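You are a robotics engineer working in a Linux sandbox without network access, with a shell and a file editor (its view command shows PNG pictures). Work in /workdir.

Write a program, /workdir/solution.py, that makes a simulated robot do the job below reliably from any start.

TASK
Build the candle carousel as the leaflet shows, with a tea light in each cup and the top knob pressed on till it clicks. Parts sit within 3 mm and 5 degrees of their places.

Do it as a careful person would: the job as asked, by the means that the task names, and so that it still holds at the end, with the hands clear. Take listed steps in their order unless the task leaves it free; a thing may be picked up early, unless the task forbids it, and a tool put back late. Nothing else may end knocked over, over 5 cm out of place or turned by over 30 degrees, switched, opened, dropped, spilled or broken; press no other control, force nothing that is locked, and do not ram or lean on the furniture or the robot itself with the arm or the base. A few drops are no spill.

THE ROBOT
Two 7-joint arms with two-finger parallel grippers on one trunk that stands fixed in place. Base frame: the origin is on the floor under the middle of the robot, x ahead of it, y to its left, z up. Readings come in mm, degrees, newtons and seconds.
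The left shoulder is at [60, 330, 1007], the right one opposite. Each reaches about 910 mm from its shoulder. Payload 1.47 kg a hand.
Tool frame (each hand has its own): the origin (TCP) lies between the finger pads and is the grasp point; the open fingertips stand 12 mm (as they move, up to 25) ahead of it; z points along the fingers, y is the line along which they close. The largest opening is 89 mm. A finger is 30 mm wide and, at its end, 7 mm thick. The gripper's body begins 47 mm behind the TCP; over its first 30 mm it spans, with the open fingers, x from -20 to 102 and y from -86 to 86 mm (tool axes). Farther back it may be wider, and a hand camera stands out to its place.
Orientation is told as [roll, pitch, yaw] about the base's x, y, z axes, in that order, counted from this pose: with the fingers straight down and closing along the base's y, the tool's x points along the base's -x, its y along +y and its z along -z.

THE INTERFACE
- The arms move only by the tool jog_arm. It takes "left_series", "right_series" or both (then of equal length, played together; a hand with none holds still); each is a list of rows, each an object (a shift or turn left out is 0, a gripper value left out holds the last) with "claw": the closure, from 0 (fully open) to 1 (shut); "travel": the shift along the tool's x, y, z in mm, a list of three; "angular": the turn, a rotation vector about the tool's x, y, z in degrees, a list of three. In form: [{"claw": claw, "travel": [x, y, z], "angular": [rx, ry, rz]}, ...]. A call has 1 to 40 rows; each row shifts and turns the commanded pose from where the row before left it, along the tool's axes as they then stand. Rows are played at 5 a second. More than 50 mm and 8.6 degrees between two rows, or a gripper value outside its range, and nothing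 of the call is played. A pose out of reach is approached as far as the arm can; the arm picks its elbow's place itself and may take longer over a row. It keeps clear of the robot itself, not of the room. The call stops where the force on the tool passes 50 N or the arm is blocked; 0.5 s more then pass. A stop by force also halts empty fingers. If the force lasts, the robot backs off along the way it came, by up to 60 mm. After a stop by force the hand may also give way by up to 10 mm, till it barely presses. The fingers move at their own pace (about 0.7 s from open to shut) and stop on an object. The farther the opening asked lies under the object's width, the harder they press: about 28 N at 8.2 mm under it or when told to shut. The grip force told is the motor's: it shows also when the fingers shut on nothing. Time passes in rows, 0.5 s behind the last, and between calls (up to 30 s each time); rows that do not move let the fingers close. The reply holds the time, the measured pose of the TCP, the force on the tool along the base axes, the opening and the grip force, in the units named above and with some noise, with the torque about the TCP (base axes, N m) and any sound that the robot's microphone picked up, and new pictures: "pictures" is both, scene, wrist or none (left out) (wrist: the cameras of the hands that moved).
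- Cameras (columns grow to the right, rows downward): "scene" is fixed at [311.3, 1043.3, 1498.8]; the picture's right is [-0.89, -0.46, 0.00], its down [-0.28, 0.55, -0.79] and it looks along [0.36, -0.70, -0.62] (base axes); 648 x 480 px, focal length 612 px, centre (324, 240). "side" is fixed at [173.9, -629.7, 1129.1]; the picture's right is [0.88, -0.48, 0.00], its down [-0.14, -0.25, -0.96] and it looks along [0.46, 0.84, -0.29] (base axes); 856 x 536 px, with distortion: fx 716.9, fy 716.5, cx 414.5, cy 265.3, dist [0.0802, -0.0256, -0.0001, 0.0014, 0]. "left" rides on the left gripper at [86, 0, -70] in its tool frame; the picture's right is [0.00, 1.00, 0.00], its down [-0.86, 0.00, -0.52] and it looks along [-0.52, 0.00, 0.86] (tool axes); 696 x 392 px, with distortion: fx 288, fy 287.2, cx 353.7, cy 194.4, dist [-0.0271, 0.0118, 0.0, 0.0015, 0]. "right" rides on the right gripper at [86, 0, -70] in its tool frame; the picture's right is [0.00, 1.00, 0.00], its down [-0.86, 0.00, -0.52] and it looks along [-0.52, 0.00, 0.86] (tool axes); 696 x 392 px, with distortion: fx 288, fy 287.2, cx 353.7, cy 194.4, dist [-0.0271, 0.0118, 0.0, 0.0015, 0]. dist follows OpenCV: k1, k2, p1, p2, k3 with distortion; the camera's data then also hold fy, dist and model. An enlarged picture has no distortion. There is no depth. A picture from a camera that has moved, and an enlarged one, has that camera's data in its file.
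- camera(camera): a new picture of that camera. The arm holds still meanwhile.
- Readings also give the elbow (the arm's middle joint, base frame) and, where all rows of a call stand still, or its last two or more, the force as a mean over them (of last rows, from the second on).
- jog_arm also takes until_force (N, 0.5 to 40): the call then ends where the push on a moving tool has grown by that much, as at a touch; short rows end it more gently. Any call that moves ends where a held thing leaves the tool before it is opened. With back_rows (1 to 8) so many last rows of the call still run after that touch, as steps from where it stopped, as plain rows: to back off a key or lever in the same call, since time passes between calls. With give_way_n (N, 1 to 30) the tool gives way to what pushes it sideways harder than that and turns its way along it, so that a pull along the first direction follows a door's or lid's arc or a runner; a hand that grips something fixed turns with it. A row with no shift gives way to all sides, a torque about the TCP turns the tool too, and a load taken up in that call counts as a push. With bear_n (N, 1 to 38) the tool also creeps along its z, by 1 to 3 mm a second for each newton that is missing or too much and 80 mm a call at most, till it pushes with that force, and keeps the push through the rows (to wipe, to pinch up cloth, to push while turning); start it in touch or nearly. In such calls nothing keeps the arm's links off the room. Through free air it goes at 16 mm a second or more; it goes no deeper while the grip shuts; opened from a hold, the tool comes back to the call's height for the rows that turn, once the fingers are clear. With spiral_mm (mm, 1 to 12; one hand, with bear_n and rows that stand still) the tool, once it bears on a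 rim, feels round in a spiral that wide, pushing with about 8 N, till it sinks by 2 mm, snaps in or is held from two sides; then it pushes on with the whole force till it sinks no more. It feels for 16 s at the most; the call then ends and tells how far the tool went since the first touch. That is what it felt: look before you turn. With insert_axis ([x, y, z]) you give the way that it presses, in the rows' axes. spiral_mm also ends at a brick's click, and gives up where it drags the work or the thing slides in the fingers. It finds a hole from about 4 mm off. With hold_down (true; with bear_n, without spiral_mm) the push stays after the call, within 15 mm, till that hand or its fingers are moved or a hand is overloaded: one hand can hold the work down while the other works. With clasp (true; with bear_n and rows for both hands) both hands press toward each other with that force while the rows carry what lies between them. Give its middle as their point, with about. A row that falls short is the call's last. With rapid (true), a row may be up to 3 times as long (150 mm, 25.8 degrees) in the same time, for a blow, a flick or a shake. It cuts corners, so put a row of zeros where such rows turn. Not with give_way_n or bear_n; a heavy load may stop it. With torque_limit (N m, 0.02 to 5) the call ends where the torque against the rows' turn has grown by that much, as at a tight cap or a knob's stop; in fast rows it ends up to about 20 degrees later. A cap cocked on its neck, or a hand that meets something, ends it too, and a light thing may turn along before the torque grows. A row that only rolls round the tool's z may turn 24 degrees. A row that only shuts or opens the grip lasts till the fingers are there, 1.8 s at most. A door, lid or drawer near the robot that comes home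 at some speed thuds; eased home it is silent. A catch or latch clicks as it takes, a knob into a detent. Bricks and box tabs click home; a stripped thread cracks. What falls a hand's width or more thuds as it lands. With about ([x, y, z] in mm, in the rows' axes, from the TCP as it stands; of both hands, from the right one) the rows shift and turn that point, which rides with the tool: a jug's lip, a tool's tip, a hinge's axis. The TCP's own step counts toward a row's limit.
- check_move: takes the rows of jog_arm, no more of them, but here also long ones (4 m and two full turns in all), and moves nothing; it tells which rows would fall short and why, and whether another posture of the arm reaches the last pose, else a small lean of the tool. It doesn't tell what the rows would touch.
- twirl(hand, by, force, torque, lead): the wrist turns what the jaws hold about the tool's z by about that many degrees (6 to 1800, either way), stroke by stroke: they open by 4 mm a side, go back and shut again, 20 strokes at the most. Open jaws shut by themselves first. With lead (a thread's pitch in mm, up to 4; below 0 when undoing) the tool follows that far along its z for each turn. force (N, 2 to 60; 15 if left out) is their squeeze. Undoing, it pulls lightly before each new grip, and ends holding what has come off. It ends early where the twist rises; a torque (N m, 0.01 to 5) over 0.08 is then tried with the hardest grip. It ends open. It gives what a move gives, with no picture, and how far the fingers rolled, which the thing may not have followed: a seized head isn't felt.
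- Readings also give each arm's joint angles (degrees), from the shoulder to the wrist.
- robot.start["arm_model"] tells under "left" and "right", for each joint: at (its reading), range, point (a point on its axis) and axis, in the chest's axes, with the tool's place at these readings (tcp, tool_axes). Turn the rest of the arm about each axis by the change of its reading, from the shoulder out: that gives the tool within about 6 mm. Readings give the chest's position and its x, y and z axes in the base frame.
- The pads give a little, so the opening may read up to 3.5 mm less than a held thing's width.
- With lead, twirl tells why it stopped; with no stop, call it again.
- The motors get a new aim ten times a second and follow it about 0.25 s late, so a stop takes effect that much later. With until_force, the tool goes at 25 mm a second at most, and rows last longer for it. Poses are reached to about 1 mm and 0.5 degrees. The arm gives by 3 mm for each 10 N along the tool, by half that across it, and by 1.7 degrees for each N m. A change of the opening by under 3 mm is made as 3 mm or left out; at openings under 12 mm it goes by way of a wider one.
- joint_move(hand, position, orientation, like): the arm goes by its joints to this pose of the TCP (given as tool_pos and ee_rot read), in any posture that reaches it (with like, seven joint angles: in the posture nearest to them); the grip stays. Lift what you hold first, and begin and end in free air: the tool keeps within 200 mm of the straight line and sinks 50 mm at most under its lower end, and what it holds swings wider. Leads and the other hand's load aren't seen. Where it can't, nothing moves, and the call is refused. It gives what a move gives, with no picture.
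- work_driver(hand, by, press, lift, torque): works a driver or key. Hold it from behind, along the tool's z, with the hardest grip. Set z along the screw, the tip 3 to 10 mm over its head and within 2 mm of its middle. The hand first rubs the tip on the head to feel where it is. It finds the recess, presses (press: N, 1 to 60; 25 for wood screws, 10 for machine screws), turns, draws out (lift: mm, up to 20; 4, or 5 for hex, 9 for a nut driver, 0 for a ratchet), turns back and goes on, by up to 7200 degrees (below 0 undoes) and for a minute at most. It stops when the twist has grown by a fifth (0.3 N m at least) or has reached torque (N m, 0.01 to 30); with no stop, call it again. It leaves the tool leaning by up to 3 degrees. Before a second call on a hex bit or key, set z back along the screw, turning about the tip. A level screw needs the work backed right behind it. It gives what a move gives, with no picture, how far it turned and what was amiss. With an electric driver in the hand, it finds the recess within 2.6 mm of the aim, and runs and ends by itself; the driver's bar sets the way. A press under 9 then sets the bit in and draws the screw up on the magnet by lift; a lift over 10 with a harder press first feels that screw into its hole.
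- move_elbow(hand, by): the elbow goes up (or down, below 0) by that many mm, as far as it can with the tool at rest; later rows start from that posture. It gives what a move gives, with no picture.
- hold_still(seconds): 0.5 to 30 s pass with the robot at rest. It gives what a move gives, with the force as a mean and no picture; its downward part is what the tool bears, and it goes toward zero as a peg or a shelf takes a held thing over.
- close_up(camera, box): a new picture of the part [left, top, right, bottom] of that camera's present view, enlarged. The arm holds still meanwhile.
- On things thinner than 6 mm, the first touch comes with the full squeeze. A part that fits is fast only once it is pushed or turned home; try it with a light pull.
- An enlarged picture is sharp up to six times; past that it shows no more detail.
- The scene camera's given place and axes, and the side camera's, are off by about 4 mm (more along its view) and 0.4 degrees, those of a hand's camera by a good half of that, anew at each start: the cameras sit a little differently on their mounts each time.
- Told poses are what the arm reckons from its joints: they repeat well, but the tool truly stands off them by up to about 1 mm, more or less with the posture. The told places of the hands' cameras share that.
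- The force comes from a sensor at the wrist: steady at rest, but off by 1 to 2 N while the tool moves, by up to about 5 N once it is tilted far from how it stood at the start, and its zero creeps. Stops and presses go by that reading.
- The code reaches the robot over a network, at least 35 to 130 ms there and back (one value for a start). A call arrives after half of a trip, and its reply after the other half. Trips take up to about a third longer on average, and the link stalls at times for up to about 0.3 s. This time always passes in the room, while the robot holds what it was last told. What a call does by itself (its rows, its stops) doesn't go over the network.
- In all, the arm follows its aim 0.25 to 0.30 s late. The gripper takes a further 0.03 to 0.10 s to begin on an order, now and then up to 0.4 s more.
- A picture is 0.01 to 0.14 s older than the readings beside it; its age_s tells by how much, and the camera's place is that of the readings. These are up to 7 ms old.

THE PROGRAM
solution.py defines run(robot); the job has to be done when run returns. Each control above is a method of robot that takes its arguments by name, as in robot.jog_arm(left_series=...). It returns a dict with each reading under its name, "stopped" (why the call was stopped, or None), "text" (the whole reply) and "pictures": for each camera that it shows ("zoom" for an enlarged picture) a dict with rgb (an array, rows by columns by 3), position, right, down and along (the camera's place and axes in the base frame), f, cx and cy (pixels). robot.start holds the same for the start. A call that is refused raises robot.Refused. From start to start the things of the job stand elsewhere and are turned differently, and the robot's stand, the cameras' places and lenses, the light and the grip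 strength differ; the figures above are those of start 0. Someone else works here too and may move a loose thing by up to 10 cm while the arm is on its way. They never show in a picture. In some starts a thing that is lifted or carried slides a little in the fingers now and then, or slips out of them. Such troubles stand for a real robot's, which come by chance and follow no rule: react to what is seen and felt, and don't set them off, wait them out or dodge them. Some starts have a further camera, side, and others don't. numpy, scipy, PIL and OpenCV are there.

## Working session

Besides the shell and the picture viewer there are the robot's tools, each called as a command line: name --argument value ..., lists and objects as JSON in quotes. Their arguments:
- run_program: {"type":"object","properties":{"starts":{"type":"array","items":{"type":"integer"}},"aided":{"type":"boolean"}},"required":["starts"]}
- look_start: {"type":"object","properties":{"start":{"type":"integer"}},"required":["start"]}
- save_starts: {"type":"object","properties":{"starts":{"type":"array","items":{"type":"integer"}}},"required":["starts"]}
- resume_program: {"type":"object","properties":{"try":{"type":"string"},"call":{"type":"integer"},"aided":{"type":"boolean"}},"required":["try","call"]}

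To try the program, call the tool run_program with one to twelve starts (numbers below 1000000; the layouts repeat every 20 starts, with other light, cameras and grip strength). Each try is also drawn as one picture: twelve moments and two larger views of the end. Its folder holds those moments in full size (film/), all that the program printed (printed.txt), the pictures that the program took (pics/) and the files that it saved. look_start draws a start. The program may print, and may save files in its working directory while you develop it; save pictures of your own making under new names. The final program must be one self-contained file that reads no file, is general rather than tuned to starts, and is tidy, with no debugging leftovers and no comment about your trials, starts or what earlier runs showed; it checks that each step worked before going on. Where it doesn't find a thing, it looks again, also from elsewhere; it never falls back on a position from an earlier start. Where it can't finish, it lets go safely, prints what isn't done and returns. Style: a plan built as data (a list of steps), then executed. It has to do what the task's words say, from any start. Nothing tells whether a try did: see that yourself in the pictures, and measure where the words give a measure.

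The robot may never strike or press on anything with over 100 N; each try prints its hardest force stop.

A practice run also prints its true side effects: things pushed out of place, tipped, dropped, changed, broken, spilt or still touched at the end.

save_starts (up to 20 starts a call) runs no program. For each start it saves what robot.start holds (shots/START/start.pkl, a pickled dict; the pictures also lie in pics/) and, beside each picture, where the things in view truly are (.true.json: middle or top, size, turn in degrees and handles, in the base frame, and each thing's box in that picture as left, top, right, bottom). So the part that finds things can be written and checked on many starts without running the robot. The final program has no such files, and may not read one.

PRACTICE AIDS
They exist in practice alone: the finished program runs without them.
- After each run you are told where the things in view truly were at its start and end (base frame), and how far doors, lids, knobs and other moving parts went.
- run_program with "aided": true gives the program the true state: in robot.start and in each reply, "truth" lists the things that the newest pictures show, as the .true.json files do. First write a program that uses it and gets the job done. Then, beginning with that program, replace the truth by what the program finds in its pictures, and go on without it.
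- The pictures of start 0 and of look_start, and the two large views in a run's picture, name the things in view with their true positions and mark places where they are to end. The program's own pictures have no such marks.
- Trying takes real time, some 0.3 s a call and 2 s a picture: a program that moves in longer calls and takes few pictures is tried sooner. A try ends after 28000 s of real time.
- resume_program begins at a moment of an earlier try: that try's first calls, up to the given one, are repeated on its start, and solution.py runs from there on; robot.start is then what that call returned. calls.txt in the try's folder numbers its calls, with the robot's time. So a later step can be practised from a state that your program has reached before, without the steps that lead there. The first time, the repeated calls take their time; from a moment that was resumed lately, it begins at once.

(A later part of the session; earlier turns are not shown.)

run_program --starts '[58,59,60,61,62,63,64,65,66,67,68,69]'

```text
start 58: the program ran to its end; ended at 925 s after 601 calls; force stops 0; side effects: none; picture: runs/025_start58/film.png
truly, at the start (base frame, mm): carousel post middle [795.0, 95.0, 823.0], turned -90.0 degrees; wooden tree middle [795.0, 17.0, 760.0], turned -90.0 degrees; wooden tree middle [795.0, -47.0, 760.0], turned -90.0 degrees; candle cup middle [705.0, 100.0, 732.0], turned -90.0 degrees; tea light middle [615.0, 100.0, 734.0], turned -90.0 degrees; candle cup middle [705.0, 25.0, 732.0], turned -90.0 degrees; tea light middle [615.0, 25.0, 734.0], turned -90.0 degrees; candle cup middle [705.0, -50.0, 732.0], turned -90.0 degrees; tea light middle [615.0, -50.0, 734.0], turned -90.0 degrees; candle cup middle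 [705.0, -125.0, 732.0], turned -90.0 degrees; tea light middle [615.0, -125.0, 734.0], turned -90.0 degrees; fan hub middle [695.0, 605.0, 745.0], turned -90.0 degrees; fan blade middle [618.0, 395.0, 742.0], turned 0.0 degrees; fan blade middle [618.0, 463.0, 742.0], turned 0.0 degrees; fan blade middle [618.0, 531.0, 742.0], turned 0.0 degrees; fan blade middle [748.0, 395.0, 742.0], turned 0.0 degrees
truly, at the end (base frame, mm): carousel post middle [725.0, 250.0, 827.0], turned -79.0 degrees; wooden tree middle [725.0, 176.0, 766.0], turned -52.0 degrees; wooden tree middle [724.0, 325.0, 766.0], turned -82.0 degrees; candle cup middle [771.0, 206.0, 745.0], turned 31.0 degrees; tea light middle [771.0, 206.0, 748.0], turned -77.0 degrees; candle cup middle [770.0, 296.0, 745.0], turned -56.0 degrees; tea light middle [771.0, 296.0, 748.0], turned -50.0 degrees; candle cup middle [680.0, 205.0, 745.0], turned -63.0 degrees; tea light middle [681.0, 205.0, 748.0], turned -47.0 degrees; candle cup middle [680.0, 296.0, 745.0], turned -39.0 degrees; tea light middle [681.0, 295.0, 748.0], turned -59.0 degrees; fan hub middle [725.0, 250.0, 906.0], turned -147.0 degrees; fan blade middle [664.0, 281.0, 915.0], turned 153.0 degrees; fan blade middle [668.0, 213.0, 915.0], turned -147.0 degrees; fan blade middle [721.0, 318.0, 915.0], turned 93.0 degrees; fan blade middle [786.0, 220.0, 915.0], turned -27.0 degrees
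[925] The carousel is built, and its knob has clicked.

start 59: the program ran to its end; ended at 944 s after 598 calls; force stops 0; side effects: none; picture: runs/025_start59/film.png
truly, at the start (base frame, mm): carousel post middle [795.0, 95.0, 823.0], turned -90.0 degrees; wooden tree middle [795.0, 17.0, 760.0], turned -90.0 degrees; wooden tree middle [795.0, -47.0, 760.0], turned -90.0 degrees; candle cup middle [705.0, 100.0, 732.0], turned -90.0 degrees; tea light middle [615.0, 100.0, 734.0], turned -90.0 degrees; candle cup middle [705.0, 25.0, 732.0], turned -90.0 degrees; tea light middle [615.0, 25.0, 734.0], turned -90.0 degrees; candle cup middle [705.0, -50.0, 732.0], turned -90.0 degrees; tea light middle [615.0, -50.0, 734.0], turned -90.0 degrees; candle cup middle [705.0, -125.0, 732.0], turned -90.0 degrees; tea light middle [615.0, -125.0, 734.0], turned -90.0 degrees; fan hub middle [695.0, 605.0, 745.0], turned -90.0 degrees; fan blade middle [618.0, 395.0, 742.0], turned 0.0 degrees; fan blade middle [618.0, 463.0, 742.0], turned 0.0 degrees; fan blade middle [618.0, 531.0, 742.0], turned 0.0 degrees; fan blade middle [748.0, 395.0, 742.0], turned 0.0 degrees
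truly, at the end (base frame, mm): carousel post middle [725.0, 250.0, 827.0], turned -79.0 degrees; wooden tree middle [725.0, 176.0, 766.0], turned -52.0 degrees; wooden tree middle [726.0, 324.0, 766.0], turned -88.0 degrees; candle cup middle [771.0, 206.0, 745.0], turned 29.0 degrees; tea light middle [771.0, 206.0, 748.0], turned -1.0 degrees; candle cup middle [771.0, 295.0, 745.0], turned -55.0 degrees; tea light middle [772.0, 295.0, 748.0], turned -53.0 degrees; candle cup middle [680.0, 205.0, 745.0], turned -63.0 degrees; tea light middle [681.0, 205.0, 748.0], turned -48.0 degrees; candle cup middle [681.0, 296.0, 745.0], turned -38.0 degrees; tea light middle [681.0, 296.0, 748.0], turned -55.0 degrees; fan hub middle [725.0, 250.0, 906.0], turned -149.0 degrees; fan blade middle [665.0, 283.0, 915.0], turned 151.0 degrees; fan blade middle [667.0, 215.0, 915.0], turned -149.0 degrees; fan blade middle [724.0, 319.0, 915.0], turned 91.0 degrees; fan blade middle [785.0, 217.0, 915.0], turned -29.0 degrees
[944] The carousel is built, and its knob has clicked.

start 60: the program ran to its end; ended at 982 s after 823 calls; force stops 0; side effects: none; picture: runs/025_start60/film.png
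truly, at the start (base frame, mm): carousel post middle [795.0, 95.0, 823.0], turned -90.0 degrees; wooden tree middle [795.0, 17.0, 760.0], turned -90.0 degrees; wooden tree middle [795.0, -47.0, 760.0], turned -90.0 degrees; candle cup middle [705.0, 100.0, 732.0], turned -90.0 degrees; tea light middle [615.0, 100.0, 734.0], turned -90.0 degrees; candle cup middle [705.0, 25.0, 732.0], turned -90.0 degrees; tea light middle [615.0, 25.0, 734.0], turned -90.0 degrees; candle cup middle [705.0, -50.0, 732.0], turned -90.0 degrees; tea light middle [615.0, -50.0, 734.0], turned -90.0 degrees; candle cup middle [705.0, -125.0, 732.0], turned -90.0 degrees; tea light middle [615.0, -125.0, 734.0], turned -90.0 degrees; fan hub middle [695.0, 605.0, 745.0], turned -90.0 degrees; fan blade middle [618.0, 395.0, 742.0], turned 0.0 degrees; fan blade middle [618.0, 463.0, 742.0], turned 0.0 degrees; fan blade middle [618.0, 531.0, 742.0], turned 0.0 degrees; fan blade middle [748.0, 395.0, 742.0], turned 0.0 degrees
truly, at the end (base frame, mm): carousel post middle [726.0, 250.0, 827.0], turned -79.0 degrees; wooden tree middle [726.0, 176.0, 766.0], turned -56.0 degrees; wooden tree middle [725.0, 325.0, 766.0], turned -87.0 degrees; candle cup middle [771.0, 206.0, 745.0], turned 31.0 degrees; tea light middle [771.0, 205.0, 748.0], turned 3.0 degrees; candle cup middle [771.0, 295.0, 745.0], turned -55.0 degrees; tea light middle [772.0, 295.0, 748.0], turned -54.0 degrees; candle cup middle [681.0, 205.0, 745.0], turned -63.0 degrees; tea light middle [681.0, 205.0, 748.0], turned -39.0 degrees; candle cup middle [681.0, 295.0, 745.0], turned -38.0 degrees; tea light middle [681.0, 295.0, 748.0], turned -54.0 degrees; fan hub middle [726.0, 250.0, 906.0], turned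 152.0 degrees; fan blade middle [665.0, 282.0, 915.0], turned 152.0 degrees; fan blade middle [668.0, 214.0, 915.0], turned -148.0 degrees; fan blade middle [723.0, 318.0, 915.0], turned 92.0 degrees; fan blade middle [786.0, 218.0, 915.0], turned -28.0 degrees
[843] fit knob 1: stopped in row 5 (left hand): the held thing left the tool; the commanded pose is now the measured one
[892] fit knob 1: the knob is not between the fingers
[900] fit knob 1: no knob is found that the hand has room to take
[914] fit knob 1: no knob is found that the hand has room to take
[928] fit blade 6: no blade is found that the hand has room to take
[939] fit blade 6: no blade is found that the hand has room to take
[948] fit blade 6: no blade is found that the hand has room to take
[956] fit blade 6: no blade is found that the hand has room to take
[964] fit blade 6: no blade is found that the hand has room to take
[975] fit blade 6: no blade is found that the hand has room to take
[975] Not done: fit blade 6, fit knob 1, press knob 1, inspect, withdraw

start 61: the program ran to its end; ended at 926 s after 604 calls; force stops 0; side effects: none; picture: runs/025_start61/film.png
truly, at the start (base frame, mm): carousel post middle [795.0, 95.0, 823.0], turned -90.0 degrees; wooden tree middle [795.0, 17.0, 760.0], turned -90.0 degrees; wooden tree middle [795.0, -47.0, 760.0], turned -90.0 degrees; candle cup middle [705.0, 100.0, 732.0], turned -90.0 degrees; tea light middle [615.0, 100.0, 734.0], turned -90.0 degrees; candle cup middle [705.0, 25.0, 732.0], turned -90.0 degrees; tea light middle [615.0, 25.0, 734.0], turned -90.0 degrees; candle cup middle [705.0, -50.0, 732.0], turned -90.0 degrees; tea light middle [615.0, -50.0, 734.0], turned -90.0 degrees; candle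 cup middle [705.0, -125.0, 732.0], turned -90.0 degrees; tea light middle [615.0, -125.0, 734.0], turned -90.0 degrees; fan hub middle [695.0, 605.0, 745.0], turned -90.0 degrees; fan blade middle [618.0, 395.0, 742.0], turned 0.0 degrees; fan blade middle [618.0, 463.0, 742.0], turned 0.0 degrees; fan blade middle [618.0, 531.0, 742.0], turned 0.0 degrees; fan blade middle [748.0, 395.0, 742.0], turned 0.0 degrees
truly, at the end (base frame, mm): carousel post middle [726.0, 251.0, 827.0], turned -79.0 degrees; wooden tree middle [725.0, 176.0, 766.0], turned -52.0 degrees; wooden tree middle [726.0, 325.0, 766.0], turned -83.0 degrees; candle cup middle [771.0, 206.0, 745.0], turned 31.0 degrees; tea light middle [771.0, 206.0, 748.0], turned 3.0 degrees; candle cup middle [771.0, 296.0, 745.0], turned -50.0 degrees; tea light middle [772.0, 296.0, 748.0], turned -54.0 degrees; candle cup middle [680.0, 206.0, 745.0], turned -63.0 degrees; tea light middle [681.0, 206.0, 748.0], turned -47.0 degrees; candle cup middle [681.0, 296.0, 745.0], turned -38.0 degrees; tea light middle [681.0, 296.0, 748.0], turned -59.0 degrees; fan hub middle [726.0, 250.0, 906.0], turned -147.0 degrees; fan blade middle [665.0, 282.0, 915.0], turned 153.0 degrees; fan blade middle [668.0, 213.0, 915.0], turned -147.0 degrees; fan blade middle [722.0, 319.0, 915.0], turned 93.0 degrees; fan blade middle [787.0, 219.0, 915.0], turned -27.0 degrees
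[926] The carousel is built, and its knob has clicked.

start 62: the program ran to its end; ended at 940 s after 627 calls; force stops 0; side effects: none; picture: runs/025_start62/film.png
truly, at the start (base frame, mm): carousel post middle [795.0, 95.0, 823.0], turned -90.0 degrees; wooden tree middle [795.0, 17.0, 760.0], turned -90.0 degrees; wooden tree middle [795.0, -47.0, 760.0], turned -90.0 degrees; candle cup middle [705.0, 100.0, 732.0], turned -90.0 degrees; tea light middle [615.0, 100.0, 734.0], turned -90.0 degrees; candle cup middle [705.0, 25.0, 732.0], turned -90.0 degrees; tea light middle [615.0, 25.0, 734.0], turned -90.0 degrees; candle cup middle [705.0, -50.0, 732.0], turned -90.0 degrees; tea light middle [615.0, -50.0, 734.0], turned -90.0 degrees; candle cup middle [705.0, -125.0, 732.0], turned -90.0 degrees; tea light middle [615.0, -125.0, 734.0], turned -90.0 degrees; fan hub middle [695.0, 605.0, 745.0], turned -90.0 degrees; fan blade middle [618.0, 395.0, 742.0], turned 0.0 degrees; fan blade middle [618.0, 463.0, 742.0], turned 0.0 degrees; fan blade middle [618.0, 531.0, 742.0], turned 0.0 degrees; fan blade middle [748.0, 395.0, 742.0], turned 0.0 degrees
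truly, at the end (base frame, mm): carousel post middle [725.0, 250.0, 827.0], turned -79.0 degrees; wooden tree middle [725.0, 176.0, 766.0], turned -52.0 degrees; wooden tree middle [725.0, 325.0, 766.0], turned -82.0 degrees; candle cup middle [771.0, 206.0, 745.0], turned 31.0 degrees; tea light middle [770.0, 206.0, 748.0], turned 2.0 degrees; candle cup middle [771.0, 295.0, 745.0], turned -140.0 degrees; tea light middle [771.0, 295.0, 748.0], turned -55.0 degrees; candle cup middle [680.0, 205.0, 745.0], turned -63.0 degrees; tea light middle [681.0, 204.0, 748.0], turned -44.0 degrees; candle cup middle [680.0, 296.0, 745.0], turned -39.0 degrees; tea light middle [681.0, 295.0, 748.0], turned -60.0 degrees; fan hub middle [725.0, 250.0, 906.0], turned -145.0 degrees; fan blade middle [663.0, 279.0, 915.0], turned 155.0 degrees; fan blade middle [669.0, 210.0, 915.0], turned -145.0 degrees; fan blade middle [719.0, 318.0, 915.0], turned 95.0 degrees; fan blade middle [787.0, 221.0, 915.0], turned -25.0 degrees
[241] fit cup 2: the cup is no longer where it was
[940] The carousel is built, and its knob has clicked.

start 63: the program ran to its end; ended at 904 s after 600 calls; force stops 0; side effects: none; picture: runs/025_start63/film.png
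truly, at the start (base frame, mm): carousel post middle [795.0, 95.0, 823.0], turned -90.0 degrees; wooden tree middle [795.0, 17.0, 760.0], turned -90.0 degrees; wooden tree middle [795.0, -47.0, 760.0], turned -90.0 degrees; candle cup middle [705.0, 100.0, 732.0], turned -90.0 degrees; tea light middle [615.0, 100.0, 734.0], turned -90.0 degrees; candle cup middle [705.0, 25.0, 732.0], turned -90.0 degrees; tea light middle [615.0, 25.0, 734.0], turned -90.0 degrees; candle cup middle [705.0, -50.0, 732.0], turned -90.0 degrees; tea light middle [615.0, -50.0, 734.0], turned -90.0 degrees; candle cup middle [705.0, -125.0, 732.0], turned -90.0 degrees; tea light middle [615.0, -125.0, 734.0], turned -90.0 degrees; fan hub middle [695.0, 605.0, 745.0], turned -90.0 degrees; fan blade middle [618.0, 395.0, 742.0], turned 0.0 degrees; fan blade middle [618.0, 463.0, 742.0], turned 0.0 degrees; fan blade middle [618.0, 531.0, 742.0], turned 0.0 degrees; fan blade middle [748.0, 395.0, 742.0], turned 0.0 degrees
truly, at the end (base frame, mm): carousel post middle [726.0, 250.0, 827.0], turned -79.0 degrees; wooden tree middle [725.0, 176.0, 766.0], turned -56.0 degrees; wooden tree middle [726.0, 325.0, 766.0], turned -80.0 degrees; candle cup middle [771.0, 205.0, 745.0], turned 30.0 degrees; tea light middle [772.0, 206.0, 748.0], turned 3.0 degrees; candle cup middle [771.0, 295.0, 745.0], turned -56.0 degrees; tea light middle [772.0, 295.0, 748.0], turned -53.0 degrees; candle cup middle [681.0, 205.0, 745.0], turned -62.0 degrees; tea light middle [682.0, 205.0, 748.0], turned -43.0 degrees; candle cup middle [681.0, 296.0, 745.0], turned -38.0 degrees; tea light middle [682.0, 296.0, 748.0], turned -60.0 degrees; fan hub middle [726.0, 250.0, 906.0], turned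 -148.0 degrees; fan blade middle [666.0, 282.0, 915.0], turned 152.0 degrees; fan blade middle [668.0, 213.0, 915.0], turned -148.0 degrees; fan blade middle [724.0, 318.0, 915.0], turned 92.0 degrees; fan blade middle [787.0, 218.0, 915.0], turned -28.0 degrees
[904] The carousel is built, and its knob has clicked.

start 64: the program ran to its end; ended at 498 s after 617 calls; force stops 0; side effects: none; picture: runs/025_start64/film.png
truly, at the start (base frame, mm): carousel post middle [795.0, 95.0, 823.0], turned -90.0 degrees; wooden tree middle [795.0, 17.0, 760.0], turned -90.0 degrees; wooden tree middle [795.0, -47.0, 760.0], turned -90.0 degrees; candle cup middle [705.0, 100.0, 732.0], turned -90.0 degrees; tea light middle [615.0, 100.0, 734.0], turned -90.0 degrees; candle cup middle [705.0, 25.0, 732.0], turned -90.0 degrees; tea light middle [615.0, 25.0, 734.0], turned -90.0 degrees; candle cup middle [705.0, -50.0, 732.0], turned -90.0 degrees; tea light middle [615.0, -50.0, 734.0], turned -90.0 degrees; candle cup middle [705.0, -125.0, 732.0], turned -90.0 degrees; tea light middle [615.0, -125.0, 734.0], turned -90.0 degrees; fan hub middle [695.0, 605.0, 745.0], turned -90.0 degrees; fan blade middle [618.0, 395.0, 742.0], turned 0.0 degrees; fan blade middle [618.0, 463.0, 742.0], turned 0.0 degrees; fan blade middle [618.0, 531.0, 742.0], turned 0.0 degrees; fan blade middle [748.0, 395.0, 742.0], turned 0.0 degrees
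truly, at the end (base frame, mm): carousel post middle [1139.0, 114.0, 730.0], turned -9.0 degrees; wooden tree middle [795.0, 17.0, 760.0], turned -90.0 degrees; wooden tree middle [795.0, -47.0, 760.0], turned -90.0 degrees; candle cup middle [705.0, 100.0, 732.0], turned -90.0 degrees; tea light middle [615.0, 100.0, 734.0], turned -90.0 degrees; candle cup middle [705.0, 25.0, 732.0], turned -90.0 degrees; tea light middle [615.0, 25.0, 734.0], turned -90.0 degrees; candle cup middle [705.0, -50.0, 732.0], turned -90.0 degrees; tea light middle [615.0, -50.0, 734.0], turned -90.0 degrees; candle cup middle [705.0, -125.0, 732.0], turned -90.0 degrees; tea light middle [615.0, -125.0, 734.0], turned -90.0 degrees; fan hub middle [695.0, 605.0, 745.0], turned -90.0 degrees; fan blade middle [618.0, 395.0, 742.0], turned 0.0 degrees; fan blade middle [618.0, 463.0, 742.0], turned 0.0 degrees; fan blade middle [618.0, 531.0, 742.0], turned 0.0 degrees; fan blade middle [748.0, 395.0, 742.0], turned 0.0 degrees
[81] fit post 1: stopped in row 10 (left hand): the held thing left the tool; the commanded pose is now the measured one
[148] fit post 1: no post is found that the hand has room to take
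[232] fit post 1: no post is found that the hand has room to take
[314] fit post 1: no post is found that the hand has room to take
[397] fit post 1: no post is found that the hand has room to take
[479] fit post 1: no post is found that the hand has room to take
[479] Not done: fit post 1, fit tree 1, fit tree 2, fit cup 1, fit cup 2, fit cup 3, fit cup 4, fit tea light 1, fit tea light 2, fit tea light 3, fit tea light 4, fit hub 1, fit blade 1, fit blade 2, fit blade 3, fit blade 4, fit blade 5, fit blade 6, fit knob 1, press knob 1, inspect, withdraw

start 65: the program ran to its end; ended at 895 s after 602 calls; force stops 0; side effects: none; picture: runs/025_start65/film.png
truly, at the start (base frame, mm): carousel post middle [795.0, 95.0, 823.0], turned -90.0 degrees; wooden tree middle [795.0, 17.0, 760.0], turned -90.0 degrees; wooden tree middle [795.0, -47.0, 760.0], turned -90.0 degrees; candle cup middle [705.0, 100.0, 732.0], turned -90.0 degrees; tea light middle [615.0, 100.0, 734.0], turned -90.0 degrees; candle cup middle [705.0, 25.0, 732.0], turned -90.0 degrees; tea light middle [615.0, 25.0, 734.0], turned -90.0 degrees; candle cup middle [705.0, -50.0, 732.0], turned -90.0 degrees; tea light middle [615.0, -50.0, 734.0], turned -90.0 degrees; candle cup middle [705.0, -125.0, 732.0], turned -90.0 degrees; tea light middle [615.0, -125.0, 734.0], turned -90.0 degrees; fan hub middle [695.0, 605.0, 745.0], turned -90.0 degrees; fan blade middle [618.0, 395.0, 742.0], turned 0.0 degrees; fan blade middle [618.0, 463.0, 742.0], turned 0.0 degrees; fan blade middle [618.0, 531.0, 742.0], turned 0.0 degrees; fan blade middle [748.0, 395.0, 742.0], turned 0.0 degrees
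truly, at the end (base frame, mm): carousel post middle [725.0, 250.0, 827.0], turned -79.0 degrees; wooden tree middle [726.0, 176.0, 766.0], turned -52.0 degrees; wooden tree middle [725.0, 324.0, 766.0], turned -83.0 degrees; candle cup middle [771.0, 206.0, 745.0], turned 32.0 degrees; tea light middle [771.0, 206.0, 748.0], turned 3.0 degrees; candle cup middle [771.0, 295.0, 745.0], turned -54.0 degrees; tea light middle [772.0, 296.0, 748.0], turned -55.0 degrees; candle cup middle [681.0, 205.0, 745.0], turned -63.0 degrees; tea light middle [682.0, 205.0, 748.0], turned -39.0 degrees; candle cup middle [681.0, 296.0, 745.0], turned -39.0 degrees; tea light middle [682.0, 296.0, 748.0], turned -63.0 degrees; fan hub middle [725.0, 250.0, 906.0], turned -148.0 degrees; fan blade middle [665.0, 282.0, 915.0], turned 152.0 degrees; fan blade middle [667.0, 214.0, 915.0], turned -148.0 degrees; fan blade middle [723.0, 318.0, 915.0], turned 93.0 degrees; fan blade middle [786.0, 218.0, 915.0], turned -28.0 degrees
[895] The carousel is built, and its knob has clicked.

start 66: the program ran to its end; ended at 888 s after 598 calls; force stops 0; side effects: none; picture: runs/025_start66/film.png
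truly, at the start (base frame, mm): carousel post middle [795.0, 95.0, 823.0], turned -90.0 degrees; wooden tree middle [795.0, 17.0, 760.0], turned -90.0 degrees; wooden tree middle [795.0, -47.0, 760.0], turned -90.0 degrees; candle cup middle [705.0, 100.0, 732.0], turned -90.0 degrees; tea light middle [615.0, 100.0, 734.0], turned -90.0 degrees; candle cup middle [705.0, 25.0, 732.0], turned -90.0 degrees; tea light middle [615.0, 25.0, 734.0], turned -90.0 degrees; candle cup middle [705.0, -50.0, 732.0], turned -90.0 degrees; tea light middle [615.0, -50.0, 734.0], turned -90.0 degrees; candle cup middle [705.0, -125.0, 732.0], turned -90.0 degrees; tea light middle [615.0, -125.0, 734.0], turned -90.0 degrees; fan hub middle [695.0, 605.0, 745.0], turned -90.0 degrees; fan blade middle [618.0, 395.0, 742.0], turned 0.0 degrees; fan blade middle [618.0, 463.0, 742.0], turned 0.0 degrees; fan blade middle [618.0, 531.0, 742.0], turned 0.0 degrees; fan blade middle [748.0, 395.0, 742.0], turned 0.0 degrees
truly, at the end (base frame, mm): carousel post middle [725.0, 250.0, 827.0], turned -79.0 degrees; wooden tree middle [725.0, 176.0, 766.0], turned -51.0 degrees; wooden tree middle [725.0, 324.0, 766.0], turned -83.0 degrees; candle cup middle [771.0, 205.0, 745.0], turned -56.0 degrees; tea light middle [771.0, 206.0, 748.0], turned -77.0 degrees; candle cup middle [770.0, 296.0, 745.0], turned -124.0 degrees; tea light middle [770.0, 297.0, 748.0], turned -50.0 degrees; candle cup middle [681.0, 205.0, 745.0], turned -58.0 degrees; tea light middle [681.0, 206.0, 748.0], turned -51.0 degrees; candle cup middle [680.0, 295.0, 745.0], turned -37.0 degrees; tea light middle [681.0, 295.0, 748.0], turned -58.0 degrees; fan hub middle [725.0, 250.0, 906.0], turned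 -148.0 degrees; fan blade middle [665.0, 283.0, 915.0], turned 152.0 degrees; fan blade middle [667.0, 215.0, 915.0], turned -148.0 degrees; fan blade middle [724.0, 319.0, 915.0], turned 91.0 degrees; fan blade middle [786.0, 218.0, 915.0], turned -28.0 degrees
[888] The carousel is built, and its knob has clicked.

start 67: the program ran to its end; ended at 954 s after 634 calls; force stops 0; side effects: none; picture: runs/025_start67/film.png
truly, at the start (base frame, mm): carousel post middle [795.0, 95.0, 823.0], turned -90.0 degrees; wooden tree middle [795.0, 17.0, 760.0], turned -90.0 degrees; wooden tree middle [795.0, -47.0, 760.0], turned -90.0 degrees; candle cup middle [705.0, 100.0, 732.0], turned -90.0 degrees; tea light middle [615.0, 100.0, 734.0], turned -90.0 degrees; candle cup middle [705.0, 25.0, 732.0], turned -90.0 degrees; tea light middle [615.0, 25.0, 734.0], turned -90.0 degrees; candle cup middle [705.0, -50.0, 732.0], turned -90.0 degrees; tea light middle [615.0, -50.0, 734.0], turned -90.0 degrees; candle cup middle [705.0, -125.0, 732.0], turned -90.0 degrees; tea light middle [615.0, -125.0, 734.0], turned -90.0 degrees; fan hub middle [695.0, 605.0, 745.0], turned -90.0 degrees; fan blade middle [618.0, 395.0, 742.0], turned 0.0 degrees; fan blade middle [618.0, 463.0, 742.0], turned 0.0 degrees; fan blade middle [618.0, 531.0, 742.0], turned 0.0 degrees; fan blade middle [748.0, 395.0, 742.0], turned 0.0 degrees
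truly, at the end (base frame, mm): carousel post middle [725.0, 250.0, 827.0], turned -79.0 degrees; wooden tree middle [726.0, 176.0, 766.0], turned -56.0 degrees; wooden tree middle [725.0, 324.0, 766.0], turned -84.0 degrees; candle cup middle [771.0, 205.0, 745.0], turned 31.0 degrees; tea light middle [771.0, 206.0, 748.0], turned 3.0 degrees; candle cup middle [772.0, 295.0, 745.0], turned -135.0 degrees; tea light middle [772.0, 296.0, 748.0], turned -54.0 degrees; candle cup middle [681.0, 205.0, 745.0], turned -64.0 degrees; tea light middle [682.0, 205.0, 748.0], turned -40.0 degrees; candle cup middle [681.0, 295.0, 745.0], turned -39.0 degrees; tea light middle [682.0, 295.0, 748.0], turned -60.0 degrees; fan hub middle [725.0, 250.0, 906.0], turned 154.0 degrees; fan blade middle [664.0, 280.0, 915.0], turned 154.0 degrees; fan blade middle [668.0, 212.0, 915.0], turned -146.0 degrees; fan blade middle [721.0, 318.0, 915.0], turned 94.0 degrees; fan blade middle [787.0, 219.0, 915.0], turned -26.0 degrees
[254] fit cup 2: the cup is not between the fingers
[954] The carousel is built, and its knob has clicked.

start 68: the program ran to its end; ended at 928 s after 604 calls; force stops 0; side effects: none; picture: runs/025_start68/film.png
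truly, at the start (base frame, mm): carousel post middle [795.0, 95.0, 823.0], turned -90.0 degrees; wooden tree middle [795.0, 17.0, 760.0], turned -90.0 degrees; wooden tree middle [795.0, -47.0, 760.0], turned -90.0 degrees; candle cup middle [705.0, 100.0, 732.0], turned -90.0 degrees; tea light middle [615.0, 100.0, 734.0], turned -90.0 degrees; candle cup middle [705.0, 25.0, 732.0], turned -90.0 degrees; tea light middle [615.0, 25.0, 734.0], turned -90.0 degrees; candle cup middle [705.0, -50.0, 732.0], turned -90.0 degrees; tea light middle [615.0, -50.0, 734.0], turned -90.0 degrees; candle cup middle [705.0, -125.0, 732.0], turned -90.0 degrees; tea light middle [615.0, -125.0, 734.0], turned -90.0 degrees; fan hub middle [695.0, 605.0, 745.0], turned -90.0 degrees; fan blade middle [618.0, 395.0, 742.0], turned 0.0 degrees; fan blade middle [618.0, 463.0, 742.0], turned 0.0 degrees; fan blade middle [618.0, 531.0, 742.0], turned 0.0 degrees; fan blade middle [748.0, 395.0, 742.0], turned 0.0 degrees
truly, at the end (base frame, mm): carousel post middle [725.0, 250.0, 827.0], turned -79.0 degrees; wooden tree middle [725.0, 176.0, 766.0], turned -52.0 degrees; wooden tree middle [726.0, 324.0, 766.0], turned -82.0 degrees; candle cup middle [771.0, 205.0, 745.0], turned 31.0 degrees; tea light middle [772.0, 205.0, 748.0], turned 2.0 degrees; candle cup middle [772.0, 295.0, 745.0], turned -49.0 degrees; tea light middle [772.0, 295.0, 748.0], turned -53.0 degrees; candle cup middle [680.0, 205.0, 745.0], turned -58.0 degrees; tea light middle [681.0, 205.0, 748.0], turned -43.0 degrees; candle cup middle [681.0, 295.0, 745.0], turned -38.0 degrees; tea light middle [681.0, 295.0, 748.0], turned -59.0 degrees; fan hub middle [726.0, 250.0, 906.0], turned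 154.0 degrees; fan blade middle [664.0, 280.0, 915.0], turned 154.0 degrees; fan blade middle [668.0, 212.0, 915.0], turned -146.0 degrees; fan blade middle [721.0, 318.0, 915.0], turned 94.0 degrees; fan blade middle [787.0, 219.0, 915.0], turned -26.0 degrees
[928] The carousel is built, and its knob has clicked.

start 69: the program ran to its end; ended at 898 s after 609 calls; force stops 0; side effects: none; picture: runs/025_start69/film.png
truly, at the start (base frame, mm): carousel post middle [795.0, 95.0, 823.0], turned -90.0 degrees; wooden tree middle [795.0, 17.0, 760.0], turned -90.0 degrees; wooden tree middle [795.0, -47.0, 760.0], turned -90.0 degrees; candle cup middle [705.0, 100.0, 732.0], turned -90.0 degrees; tea light middle [615.0, 100.0, 734.0], turned -90.0 degrees; candle cup middle [705.0, 25.0, 732.0], turned -90.0 degrees; tea light middle [615.0, 25.0, 734.0], turned -90.0 degrees; candle cup middle [705.0, -50.0, 732.0], turned -90.0 degrees; tea light middle [615.0, -50.0, 734.0], turned -90.0 degrees; candle cup middle [705.0, -125.0, 732.0], turned -90.0 degrees; tea light middle [615.0, -125.0, 734.0], turned -90.0 degrees; fan hub middle [695.0, 605.0, 745.0], turned -90.0 degrees; fan blade middle [618.0, 395.0, 742.0], turned 0.0 degrees; fan blade middle [618.0, 463.0, 742.0], turned 0.0 degrees; fan blade middle [618.0, 531.0, 742.0], turned 0.0 degrees; fan blade middle [748.0, 395.0, 742.0], turned 0.0 degrees
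truly, at the end (base frame, mm): carousel post middle [726.0, 250.0, 827.0], turned -79.0 degrees; wooden tree middle [726.0, 176.0, 766.0], turned -52.0 degrees; wooden tree middle [726.0, 324.0, 766.0], turned -83.0 degrees; candle cup middle [771.0, 205.0, 745.0], turned 31.0 degrees; tea light middle [772.0, 206.0, 748.0], turned 2.0 degrees; candle cup middle [771.0, 295.0, 745.0], turned -55.0 degrees; tea light middle [772.0, 295.0, 748.0], turned -57.0 degrees; candle cup middle [681.0, 205.0, 745.0], turned -63.0 degrees; tea light middle [681.0, 206.0, 748.0], turned -47.0 degrees; candle cup middle [681.0, 296.0, 745.0], turned -39.0 degrees; tea light middle [682.0, 295.0, 748.0], turned -61.0 degrees; fan hub middle [725.0, 250.0, 906.0], turned -144.0 degrees; fan blade middle [663.0, 278.0, 915.0], turned 156.0 degrees; fan blade middle [670.0, 210.0, 915.0], turned -144.0 degrees; fan blade middle [719.0, 318.0, 915.0], turned 96.0 degrees; fan blade middle [788.0, 222.0, 915.0], turned -24.0 degrees
[898] The carousel is built, and its knob has clicked.
```

```bash
cd /workdir/runs; grep -v "check " 025_start64/out.txt | sed -n 1,200p | grep -A14 "PICK post" | cut -c1-190; echo; grep -A70 "PICK knob" 025_start60/out.txt | grep -v "check \(cup\|tea\|tree\|post\)" | head -90 | cut -c1-190; grep -B12 -A3 "not between" 025_start67/out.txt | cut -c1-190
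```

```text
[  18.1 #40] PICK post [796.7  94.  739.6] (26,)
[  18.1 #40]     route to [787.6  96.9 956.7 -17.8  26.    0. ] [14.] 0.1s
[  63.8 #44]     see#31 pick post q=0.61 at [795.   94.7 740.4] lean 0.1 d [-1.9  0.1  0.8 -0.  -0.1  0. ]
[  69.5 #46]     lower 8 N met False z 867.3 gap -0.2 side [-1.2  0.1] F [1.2 1.4 0.2] w 42.4
[  70.5 #48]     see#32 pick post q=0.64 at [794.8  95.1 740.5] lean 0.1 d [-0.3  0.3  0.1 -0.   0.  -0. ]
[  72.4 #49]     grip 6.0 -> 15.2 F 19.6
[  77.3 #54]     see#33 pick post held q=0.61 at [794.8  95.  785.2] lean 0.2 d [-0.2 -0.   0.3  0.2  0.2 -0. ]
[  77.3 #54]     route to [714.6 250.9 893.7  -6.8  26.3   0. ] [10.] 0.2s
[  80.7 #55]       STOPPED stopped in row 10 (left hand): the held thing left the tool; the commanded pose is now the measured one
[  80.7 #55] PRINT fit post 1: stopped in row 10 (left hand): the held thing left the tool; the commanded pose is now the measured one
[  81.8 #56]       HEARD thud
[  81.8 #56]     route to [ 590.   130.1 1027.1    0.    31.     0. ] [14.] 0.1s
[  86.9 #61]     see#35 survey base q=0.73 at [724.5 248.7 744.4] lean 0.1 d [-0.6 -1.1 -0.5 -0.  -0.  -0.1]
[  86.9 #80]     see#54 search post q=0.14 at [657.7 222.  758.4] lean 0.0 d [0. 0. 0. 0. 0. 0.]
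[  86.9 #81]     see#55 search post q=0.09 at [487.7  30.  740.2] lean 0.0 d [0. 0. 0. 0. 0. 0.]

[ 811.5 #541] PICK knob [587.6 249.2 727.7] (28,)
[ 811.5 #541]     route to [587.6 249.1 810.9  71.3  28.    0. ] [12.3 14.   4.9] 1.1s
[ 826.3 #547]     see#156 pick knob q=0.75 at [587.3 249.5 727.4] lean 0.1 d [ 0.2  0.4 -0.3 -0.1  0.   0. ]
[ 829.2 #549]     lower 8 N met False z 766.1 gap 0.6 side [0.  0.3] F [0.3 0.1 0.5] w 34.9
[ 830.2 #551]     see#157 pick knob q=0.71 at [587.2 249.6 726.9] lean 0.1 d [-0.   0.2 -0.5 -0.  -0.1  0. ]
[ 831.8 #552]     grip 8.0 -> 16.8 F 21.3
[ 836.6 #557]     see#158 pick knob held q=0.79 at [587.1 249.6 771. ] lean 0.7 d [-0.  -0.1 -0.4 -0.4 -0.5 -0. ]
[ 836.6 #557]     route to [701.5 248.6 988.    0.8  27.5   0.6] [ 5.4 14.  14. ] 1.1s
[ 843.4 #560]       HEARD thud
[ 843.4 #560]       STOPPED stopped in row 5 (left hand): the held thing left the tool; the commanded pose is now the measured one
[ 843.4 #560] PRINT fit knob 1: stopped in row 5 (left hand): the held thing left the tool; the commanded pose is now the measured one
[ 844.5 #561]     route to [ 589.9  129.9 1026.9    0.    31.     0. ] [14.] 0.2s
[ 849.8 #566]     see#160 survey base q=0.64 at [725.2 249.1 744.3] lean 0.0 d [-1.  -0.8 -0.4  0.  -0.1 -0.1]
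[ 849.8 #578]     see#172 check hub q=None at [725.  247.9 898.9] lean 1.5 d [0. 0. 0. 0. 0. 0.] seat-off [-0.7 -1.1 -1.1] lean 1.3 yaw -58.3
[ 849.8 #579]     see#173 check blade q=0.69 at [699.5 264.8 912.9] lean 3.1 d [ 0.9  2.4  0.5  2.1 -3.   1.3] seat-off [ 0.3 -2.6  0.5] lean 3.7 yaw 1.1
[ 849.8 #580]     see#174 check blade q=0.52 at [699.4 233.5 913.7] lean 1.3 d [-0.1  1.   0.5  2.5 -0.8  0.7] seat-off [-0.5 -0.9  0.5] lean 2.6 yaw 0.7
[ 849.8 #581]     see#175 check blade q=None at [750.4 264.1 912.5] lean 1.5 d [0. 0. 0. 0. 0. 0.] seat-off [ 0.  0. -0.] lean 0.0 yaw -0.0
[ 849.8 #582]     see#176 check blade q=None at [751.4 234.1 913.3] lean 1.5 d [0. 0. 0. 0. 0. 0.] seat-off [0. 0. 0.] lean 0.0 yaw -0.0
[ 849.8 #583]     see#177 check blade q=0.6 at [726.  278.8 912.2] lean 2.2 d [ 2.   0.6  0.2  0.3 -1.7  1.7] seat-off [ 0.5 -2.   0.2] lean 1.8 yaw 1.7
[ 849.8 #584]     see#178 check blade q=0.64 at [727.3 219.5 912.4] lean 3.9 d [ 1.4  1.2 -1.3  5.4  0.9  0.6] seat-off [-1.2  1.4 -1.2] lean 5.4 yaw 0.6
[ 849.8 #585]     see#179 search knob q=0.37 at [606.9 273.5 725.9] lean 0.0 d [ 4.   3.5 -0.4  0.  -0.   0. ]
[ 849.8 #586]     see#180 search knob q=None at [838.9 288.  726.2] lean 0.0 d [0. 0. 0. 0. 0. 0.]
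[ 849.8 #587]     see#181 search knob q=0.21 at [ 506.9 -104.   726.2] lean 0.0 d [0. 0. 0. 0. 0. 0.]
[ 849.8 #588]     see#182 search knob q=0.19 at [506.9 372.  726.2] lean 0.0 d [0. 0. 0. 0. 0. 0.]
[ 849.8 #589]     see#183 search knob q=0.23 at [646.9 280.  744.3] lean 0.0 d [0. 0. 0. 0. 0. 0.]
[ 849.8 #589]     route to [ 589.9  439.9 1026.9    0.    31.     0. ] [14.] 0.2s
[ 862.3 #594]     see#185 survey base q=0.65 at [726.8 249.9 744.9] lean 0.2 d [ 1.5  0.7  0.6 -0.1 -0.1 -0. ]
[ 862.3 #606]     see#197 check hub q=None at [726.3 248.9 899.5] lean 1.6 d [0. 0. 0. 0. 0. 0.] seat-off [-0.7 -1.1 -1.1] lean 1.3 yaw -58.3
[ 862.3 #607]     see#198 check blade q=0.64 at [700.  262.7 912.9] lean 4.7 d [ 0.2 -0.7 -0.1 -1.2 -3.5  0.7] seat-off [-0.5  0.5 -0.1] lean 3.8 yaw 0.5
[ 862.3 #608]     see#199 check blade q=0.56 at [701.1 232.8 913.7] lean 2.8 d [ 0.3 -0.7 -0.1  2.3 -2.6  0.1] seat-off [ 0.1  0.8 -0.2] lean 3.4 yaw 0.0
[ 862.3 #609]     see#200 check blade q=None at [751.7 265.1 913.1] lean 1.6 d [0. 0. 0. 0. 0. 0.] seat-off [ 0.  0. -0.] lean 0.0 yaw -0.0
[ 862.3 #610]     see#201 check blade q=None at [752.7 235.1 913.9] lean 1.6 d [0. 0. 0. 0. 0. 0.] seat-off [0. 0. 0.] lean 0.0 yaw 0.0
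[ 862.3 #611]     see#202 check blade q=0.58 at [726.3 279.7 913.6] lean 4.0 d [ 1.   0.5  1.  -1.8 -2.   0.6] seat-off [ 0.4 -1.1  1. ] lean 2.7 yaw 0.6
[ 862.3 #612]     see#203 check blade q=None at [727.2 219.3 914.3] lean 1.6 d [0. 0. 0. 0. 0. 0.] seat-off [0. 0. 0.] lean 0.0 yaw -0.0
[ 862.3 #613]     see#204 search knob q=0.44 at [608.  277.4 726.3] lean 0.0 d [ 0.4  1.  -0.3 -0.   0.   0. ]
[ 862.3 #614]     see#205 search knob q=0.2 at [509.6 210.4 726.6] lean 0.0 d [0. 0. 0. 0. 0. 0.]
[ 862.3 #615]     see#206 search knob q=0.19 at [507.6 674.4 726.6] lean 0.0 d [0. 0. 0. 0. 0. 0.]
[ 862.3 #615] PICK knob [608.  277.4 726.3] (36,)
[ 862.3 #615]     route to [607.1 280.7 809.3 -73.5  36.    0. ] [14.   5.9] 0.2s
[ 882.3 #620]     see#207 pick knob q=0.52 at [606.9 275.8 723.8] lean 0.0 d [ 1.2 -1.5 -2.5  0.   0.  -0. ]
[ 885.1 #622]     lower 8 N met False z 761.1 gap -0.7 side [-0.6  0.4] F [ 0.9  1.  -0.4] w 34.9
[ 886.2 #624]     see#208 pick knob q=0.47 at [607.1 276.2 722. ] lean 0.1 d [-0.3  0.3 -1.8 -0.   0.   0. ]
[ 892.0 #628] PRINT fit knob 1: the knob is not between the fingers
[ 892.0 #628]     route to [ 529.9  279.9 1036.9    0.    31.     0. ] [ 7.5 14. ] 0.1s
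[ 899.6 #634]     see#210 survey base q=0.6 at [725.9 249.7 745.1] lean 0.3 d [-0.9 -0.2  0.2  0.1 -0.2  0.1]
[ 899.6 #646]     see#222 check hub q=None at [724.9 248.5 899.6] lean 1.6 d [0. 0. 0. 0. 0. 0.] seat-off [-0.7 -1.1 -1.1] lean 1.3 yaw -58.3
[ 899.6 #647]     see#223 check blade q=0.5 at [699.4 264.2 914.1] lean 1.9 d [ 1.   1.1  1.   1.2 -1.6  0.4] seat-off [-0.3 -1.4  1. ] lean 2.0 yaw 0.4
[ 899.6 #648]     see#224 check blade q=0.67 at [701.1 232.9 913.2] lean 3.3 d [ 1.7 -0.1 -0.7  2.5 -2.9 -0.3] seat-off [-1.4  1.  -0.8] lean 3.8 yaw -0.4
[ 899.6 #649]     see#225 check blade q=None at [750.4 264.7 913.3] lean 1.6 d [0. 0. 0. 0. 0. 0.] seat-off [ 0.  0. -0.] lean 0.0 yaw -0.0
[ 899.6 #650]     see#226 check blade q=None at [751.3 234.7 914.1] lean 1.6 d [0. 0. 0. 0. 0. 0.] seat-off [0. 0. 0.] lean 0.0 yaw -0.0
[ 899.6 #651]     see#227 check blade q=None at [723.9 278.8 912.8] lean 1.6 d [0. 0. 0. 0. 0. 0.] seat-off [-0.  0. -0.] lean 0.0 yaw 0.0
[ 899.6 #652]     see#228 check blade q=None at [725.8 218.9 914.4] lean 1.6 d [0. 0. 0. 0. 0. 0.] seat-off [ 0.  0. -0.] lean 0.0 yaw -0.0
[ 899.6 #653]     see#229 search knob q=0.57 at [609.6 266.7 726.5] lean 0.0 d [ 0.8  1.7 -0.  -0.   0.   0. ]
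[ 899.6 #654]     see#230 search knob q=0.2 at [704.9 333.1 745.1] lean 0.0 d [0. 0. 0. 0. 0. 0.]
[ 899.6 #654] PRINT fit knob 1: no knob is found that the hand has room to take
[ 899.6 #654]     route to [ 599.9  279.9 1006.9    0.    31.     0. ] [14.] 0.1s
[ 913.8 #659]     see#232 survey base q=0.77 at [725.7 249.2 745. ] lean 0.3 d [-0.1 -0.4 -0.1 -0.  -0.  -0.1]
[ 913.8 #671]     see#244 check hub q=None at [724.7 248.2 899.6] lean 1.6 d [0. 0. 0. 0. 0. 0.] seat-off [-0.7 -1.1 -1.1] lean 1.3 yaw -58.3
[ 913.8 #672]     see#245 check blade q=0.56 at [699.4 263.9 913.2] lean 1.7 d [ 1.2  1.2  0.2  0.8 -1.2  0.3] seat-off [-0.5 -1.6  0.2] lean 1.5 yaw 0.3
[ 913.8 #673]     see#246 check blade q=0.7 at [700.7 232.8 913. ] lean 2.7 d [ 1.5  0.1 -0.9  2.  -2.3 -0.3] seat-off [-1.4  0.7 -0.9] lean 3.1 yaw -0.4
[ 913.8 #674]     see#247 check blade q=None at [750.1 264.4 913.3] lean 1.6 d [0. 0. 0. 0. 0. 0.] seat-off [ 0.  0. -0.] lean 0.0 yaw -0.0
[ 913.8 #675]     see#248 check blade q=None at [751.1 234.4 914.1] lean 1.6 d [0. 0. 0. 0. 0. 0.] seat-off [ 0.  0. -0.] lean 0.0 yaw -0.0
[ 913.8 #676]     see#249 check blade q=0.62 at [725.7 279.1 913.6] lean 1.9 d [ 2.   0.6  0.9  0.3 -1.   1.4] seat-off [ 0.5 -2.   0.9] lean 1.1 yaw 1.4
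[ 913.8 #677]     see#250 check blade q=0.51 at [727.5 218.6 913.2] lean 2.6 d [ 1.9  0.  -1.1  4.1  1.2  0.4] seat-off [-0.   1.9 -1.2] lean 4.3 yaw 0.4
[ 913.8 #678]     see#251 check knob q=0.57 at [610.4 266.5 726.3] lean 0.0 d [ 0.8 -0.3 -0.3  0.   0.  -0. ]
[ 913.8 #678] PRINT fit knob 1: no knob is found that the hand has room to take
[ 913.8 #678]     route to [ 589.9  129.9 1026.9    0.    31.     0. ] [14.] 0.1s
[ 928.3 #683]     see#253 survey base q=0.66 at [725.5 248.7 744.6] lean 0.4 d [-0.2 -0.5 -0.4  0.1 -0.1  0. ]
[ 928.3 #695]     see#265 check hub q=None at [724.3 247.4 899.2] lean 1.6 d [0. 0. 0. 0. 0. 0.] seat-off [-0.7 -1.1 -1.1] lean 1.3 yaw -58.3
[ 928.3 #696]     see#266 check blade q=0.69 at [699.5 264.4 913.2] lean 3.4 d [ 1.7  2.5  0.6  2.  -2.9  1.1] seat-off [-0.4 -3.   0.6] lean 3.6 yaw 1.0
[ 928.3 #697]     see#267 check blade q=0.52 at [699.5 233.2 913.9] lean 1.3 d [ 0.7  1.2  0.5  2.4 -0.5  0.6] seat-off [-1.3 -0.6  0.5] lean 2.5 yaw 0.6
[ 928.3 #698]     see#268 check blade q=None at [749.7 263.6 912.9] lean 1.6 d [0. 0. 0. 0. 0. 0.] seat-off [ 0.  0. -0.] lean 0.0 yaw -0.0
[ 928.3 #699]     see#269 check blade q=None at [750.7 233.6 913.7] lean 1.6 d [0. 0. 0. 0. 0. 0.] seat-off [0. 0. 0.] lean 0.0 yaw -0.0
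[ 928.3 #700]     see#270 check blade q=0.59 at [725.9 278.2 912.7] lean 2.2 d [ 2.6  0.4  0.3  0.2 -1.4  1.6] seat-off [ 0.4 -2.6  0.3] lean 1.5 yaw 1.6
[ 928.3 #701]     see#271 check blade q=0.69 at [727.  219.4 912.7] lean 5.5 d [ 1.9  1.6 -1.3  6.7  2.2  1.5] seat-off [-1.5  1.9 -1.2] lean 7.1 yaw 1.4
[ 217.9 #138]     see#54 approach cup held q=0.63 at [770.1 206.  765. ] lean 0.3 d [ 0.3  0.   0.8  0.   0.2 -0. ]
[ 217.9 #139]     see#55 place base q=0.74 at [725.1 250.4 743.5] lean 0.1 d [-0.3 -0.4 -0.1  0.   0.1 -0.2]
[ 217.9 #139]   INSERT cup [770.9 207.9 770.4  74.   12.6   0.2] pad 6.2
[ 224.1 #142]     lower 5 N met True z 771.4 gap 1.0 side [-0.2 -0.5] F [ 0.5 -0.3  0.8] w 42.0
[ 224.1 #142]   INSERTED cup
[ 227.6 #146]     see#56 place base q=0.78 at [725.  250.6 743.3] lean 0.1 d [ 0.2  0.1 -0.2  0.   0.   0. ]
[ 227.6 #147]     see#57 place cup q=0.74 at [770.7 205.4 739.3] lean 0.3 d [-0.1 -0.7  1.1 -0.1  0.4  0. ] seat-off [ 0.6 -0.3  1.1] lean 0.4 yaw -0.0
[ 227.6 #147] PICK cup [705.1  25.  726.4] (0,)
[ 227.6 #147]     route to [705.1  25.  801.5 -25.3   0.    0. ] [10.5 14. ] 1.8s
[ 245.7 #152]     see#58 pick cup q=0.63 at [705.   25.5 725.3] lean 0.1 d [-0.3  0.5 -1.1 -0.   0.  -0. ]
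[ 249.0 #154]     lower 8 N met False z 754.7 gap -0.7 side [0.3 0.4] F [ 0.2 -0.7 -0.1] w 60.0
[ 250.1 #156]     see#59 pick cup q=0.01 at [705.   25.5 725.3] lean 0.1 d [0. 0. 0. 0. 0. 0.]
[ 253.5 #158] PRINT fit cup 2: the cup is not between the fingers
[ 253.5 #158]     route to [ 590.   130.1 1027.3    0.    31.     0. ] [14.] 0.2s
[ 258.9 #163]     see#61 survey base q=0.73 at [724.  250.2 743.4] lean 0.1 d [-1.1 -0.5  0.1  0.  -0.1  0.1]
[ 258.9 #164]     see#62 check post q=0.65 at [724.3 250.9 743.4] lean 0.0 d [ 0.4  0.7 -0.  -0.1  0.1  0. ] seat-off [ 0.4  0.7 -0. ] lean 0.1 yaw 0.0
```

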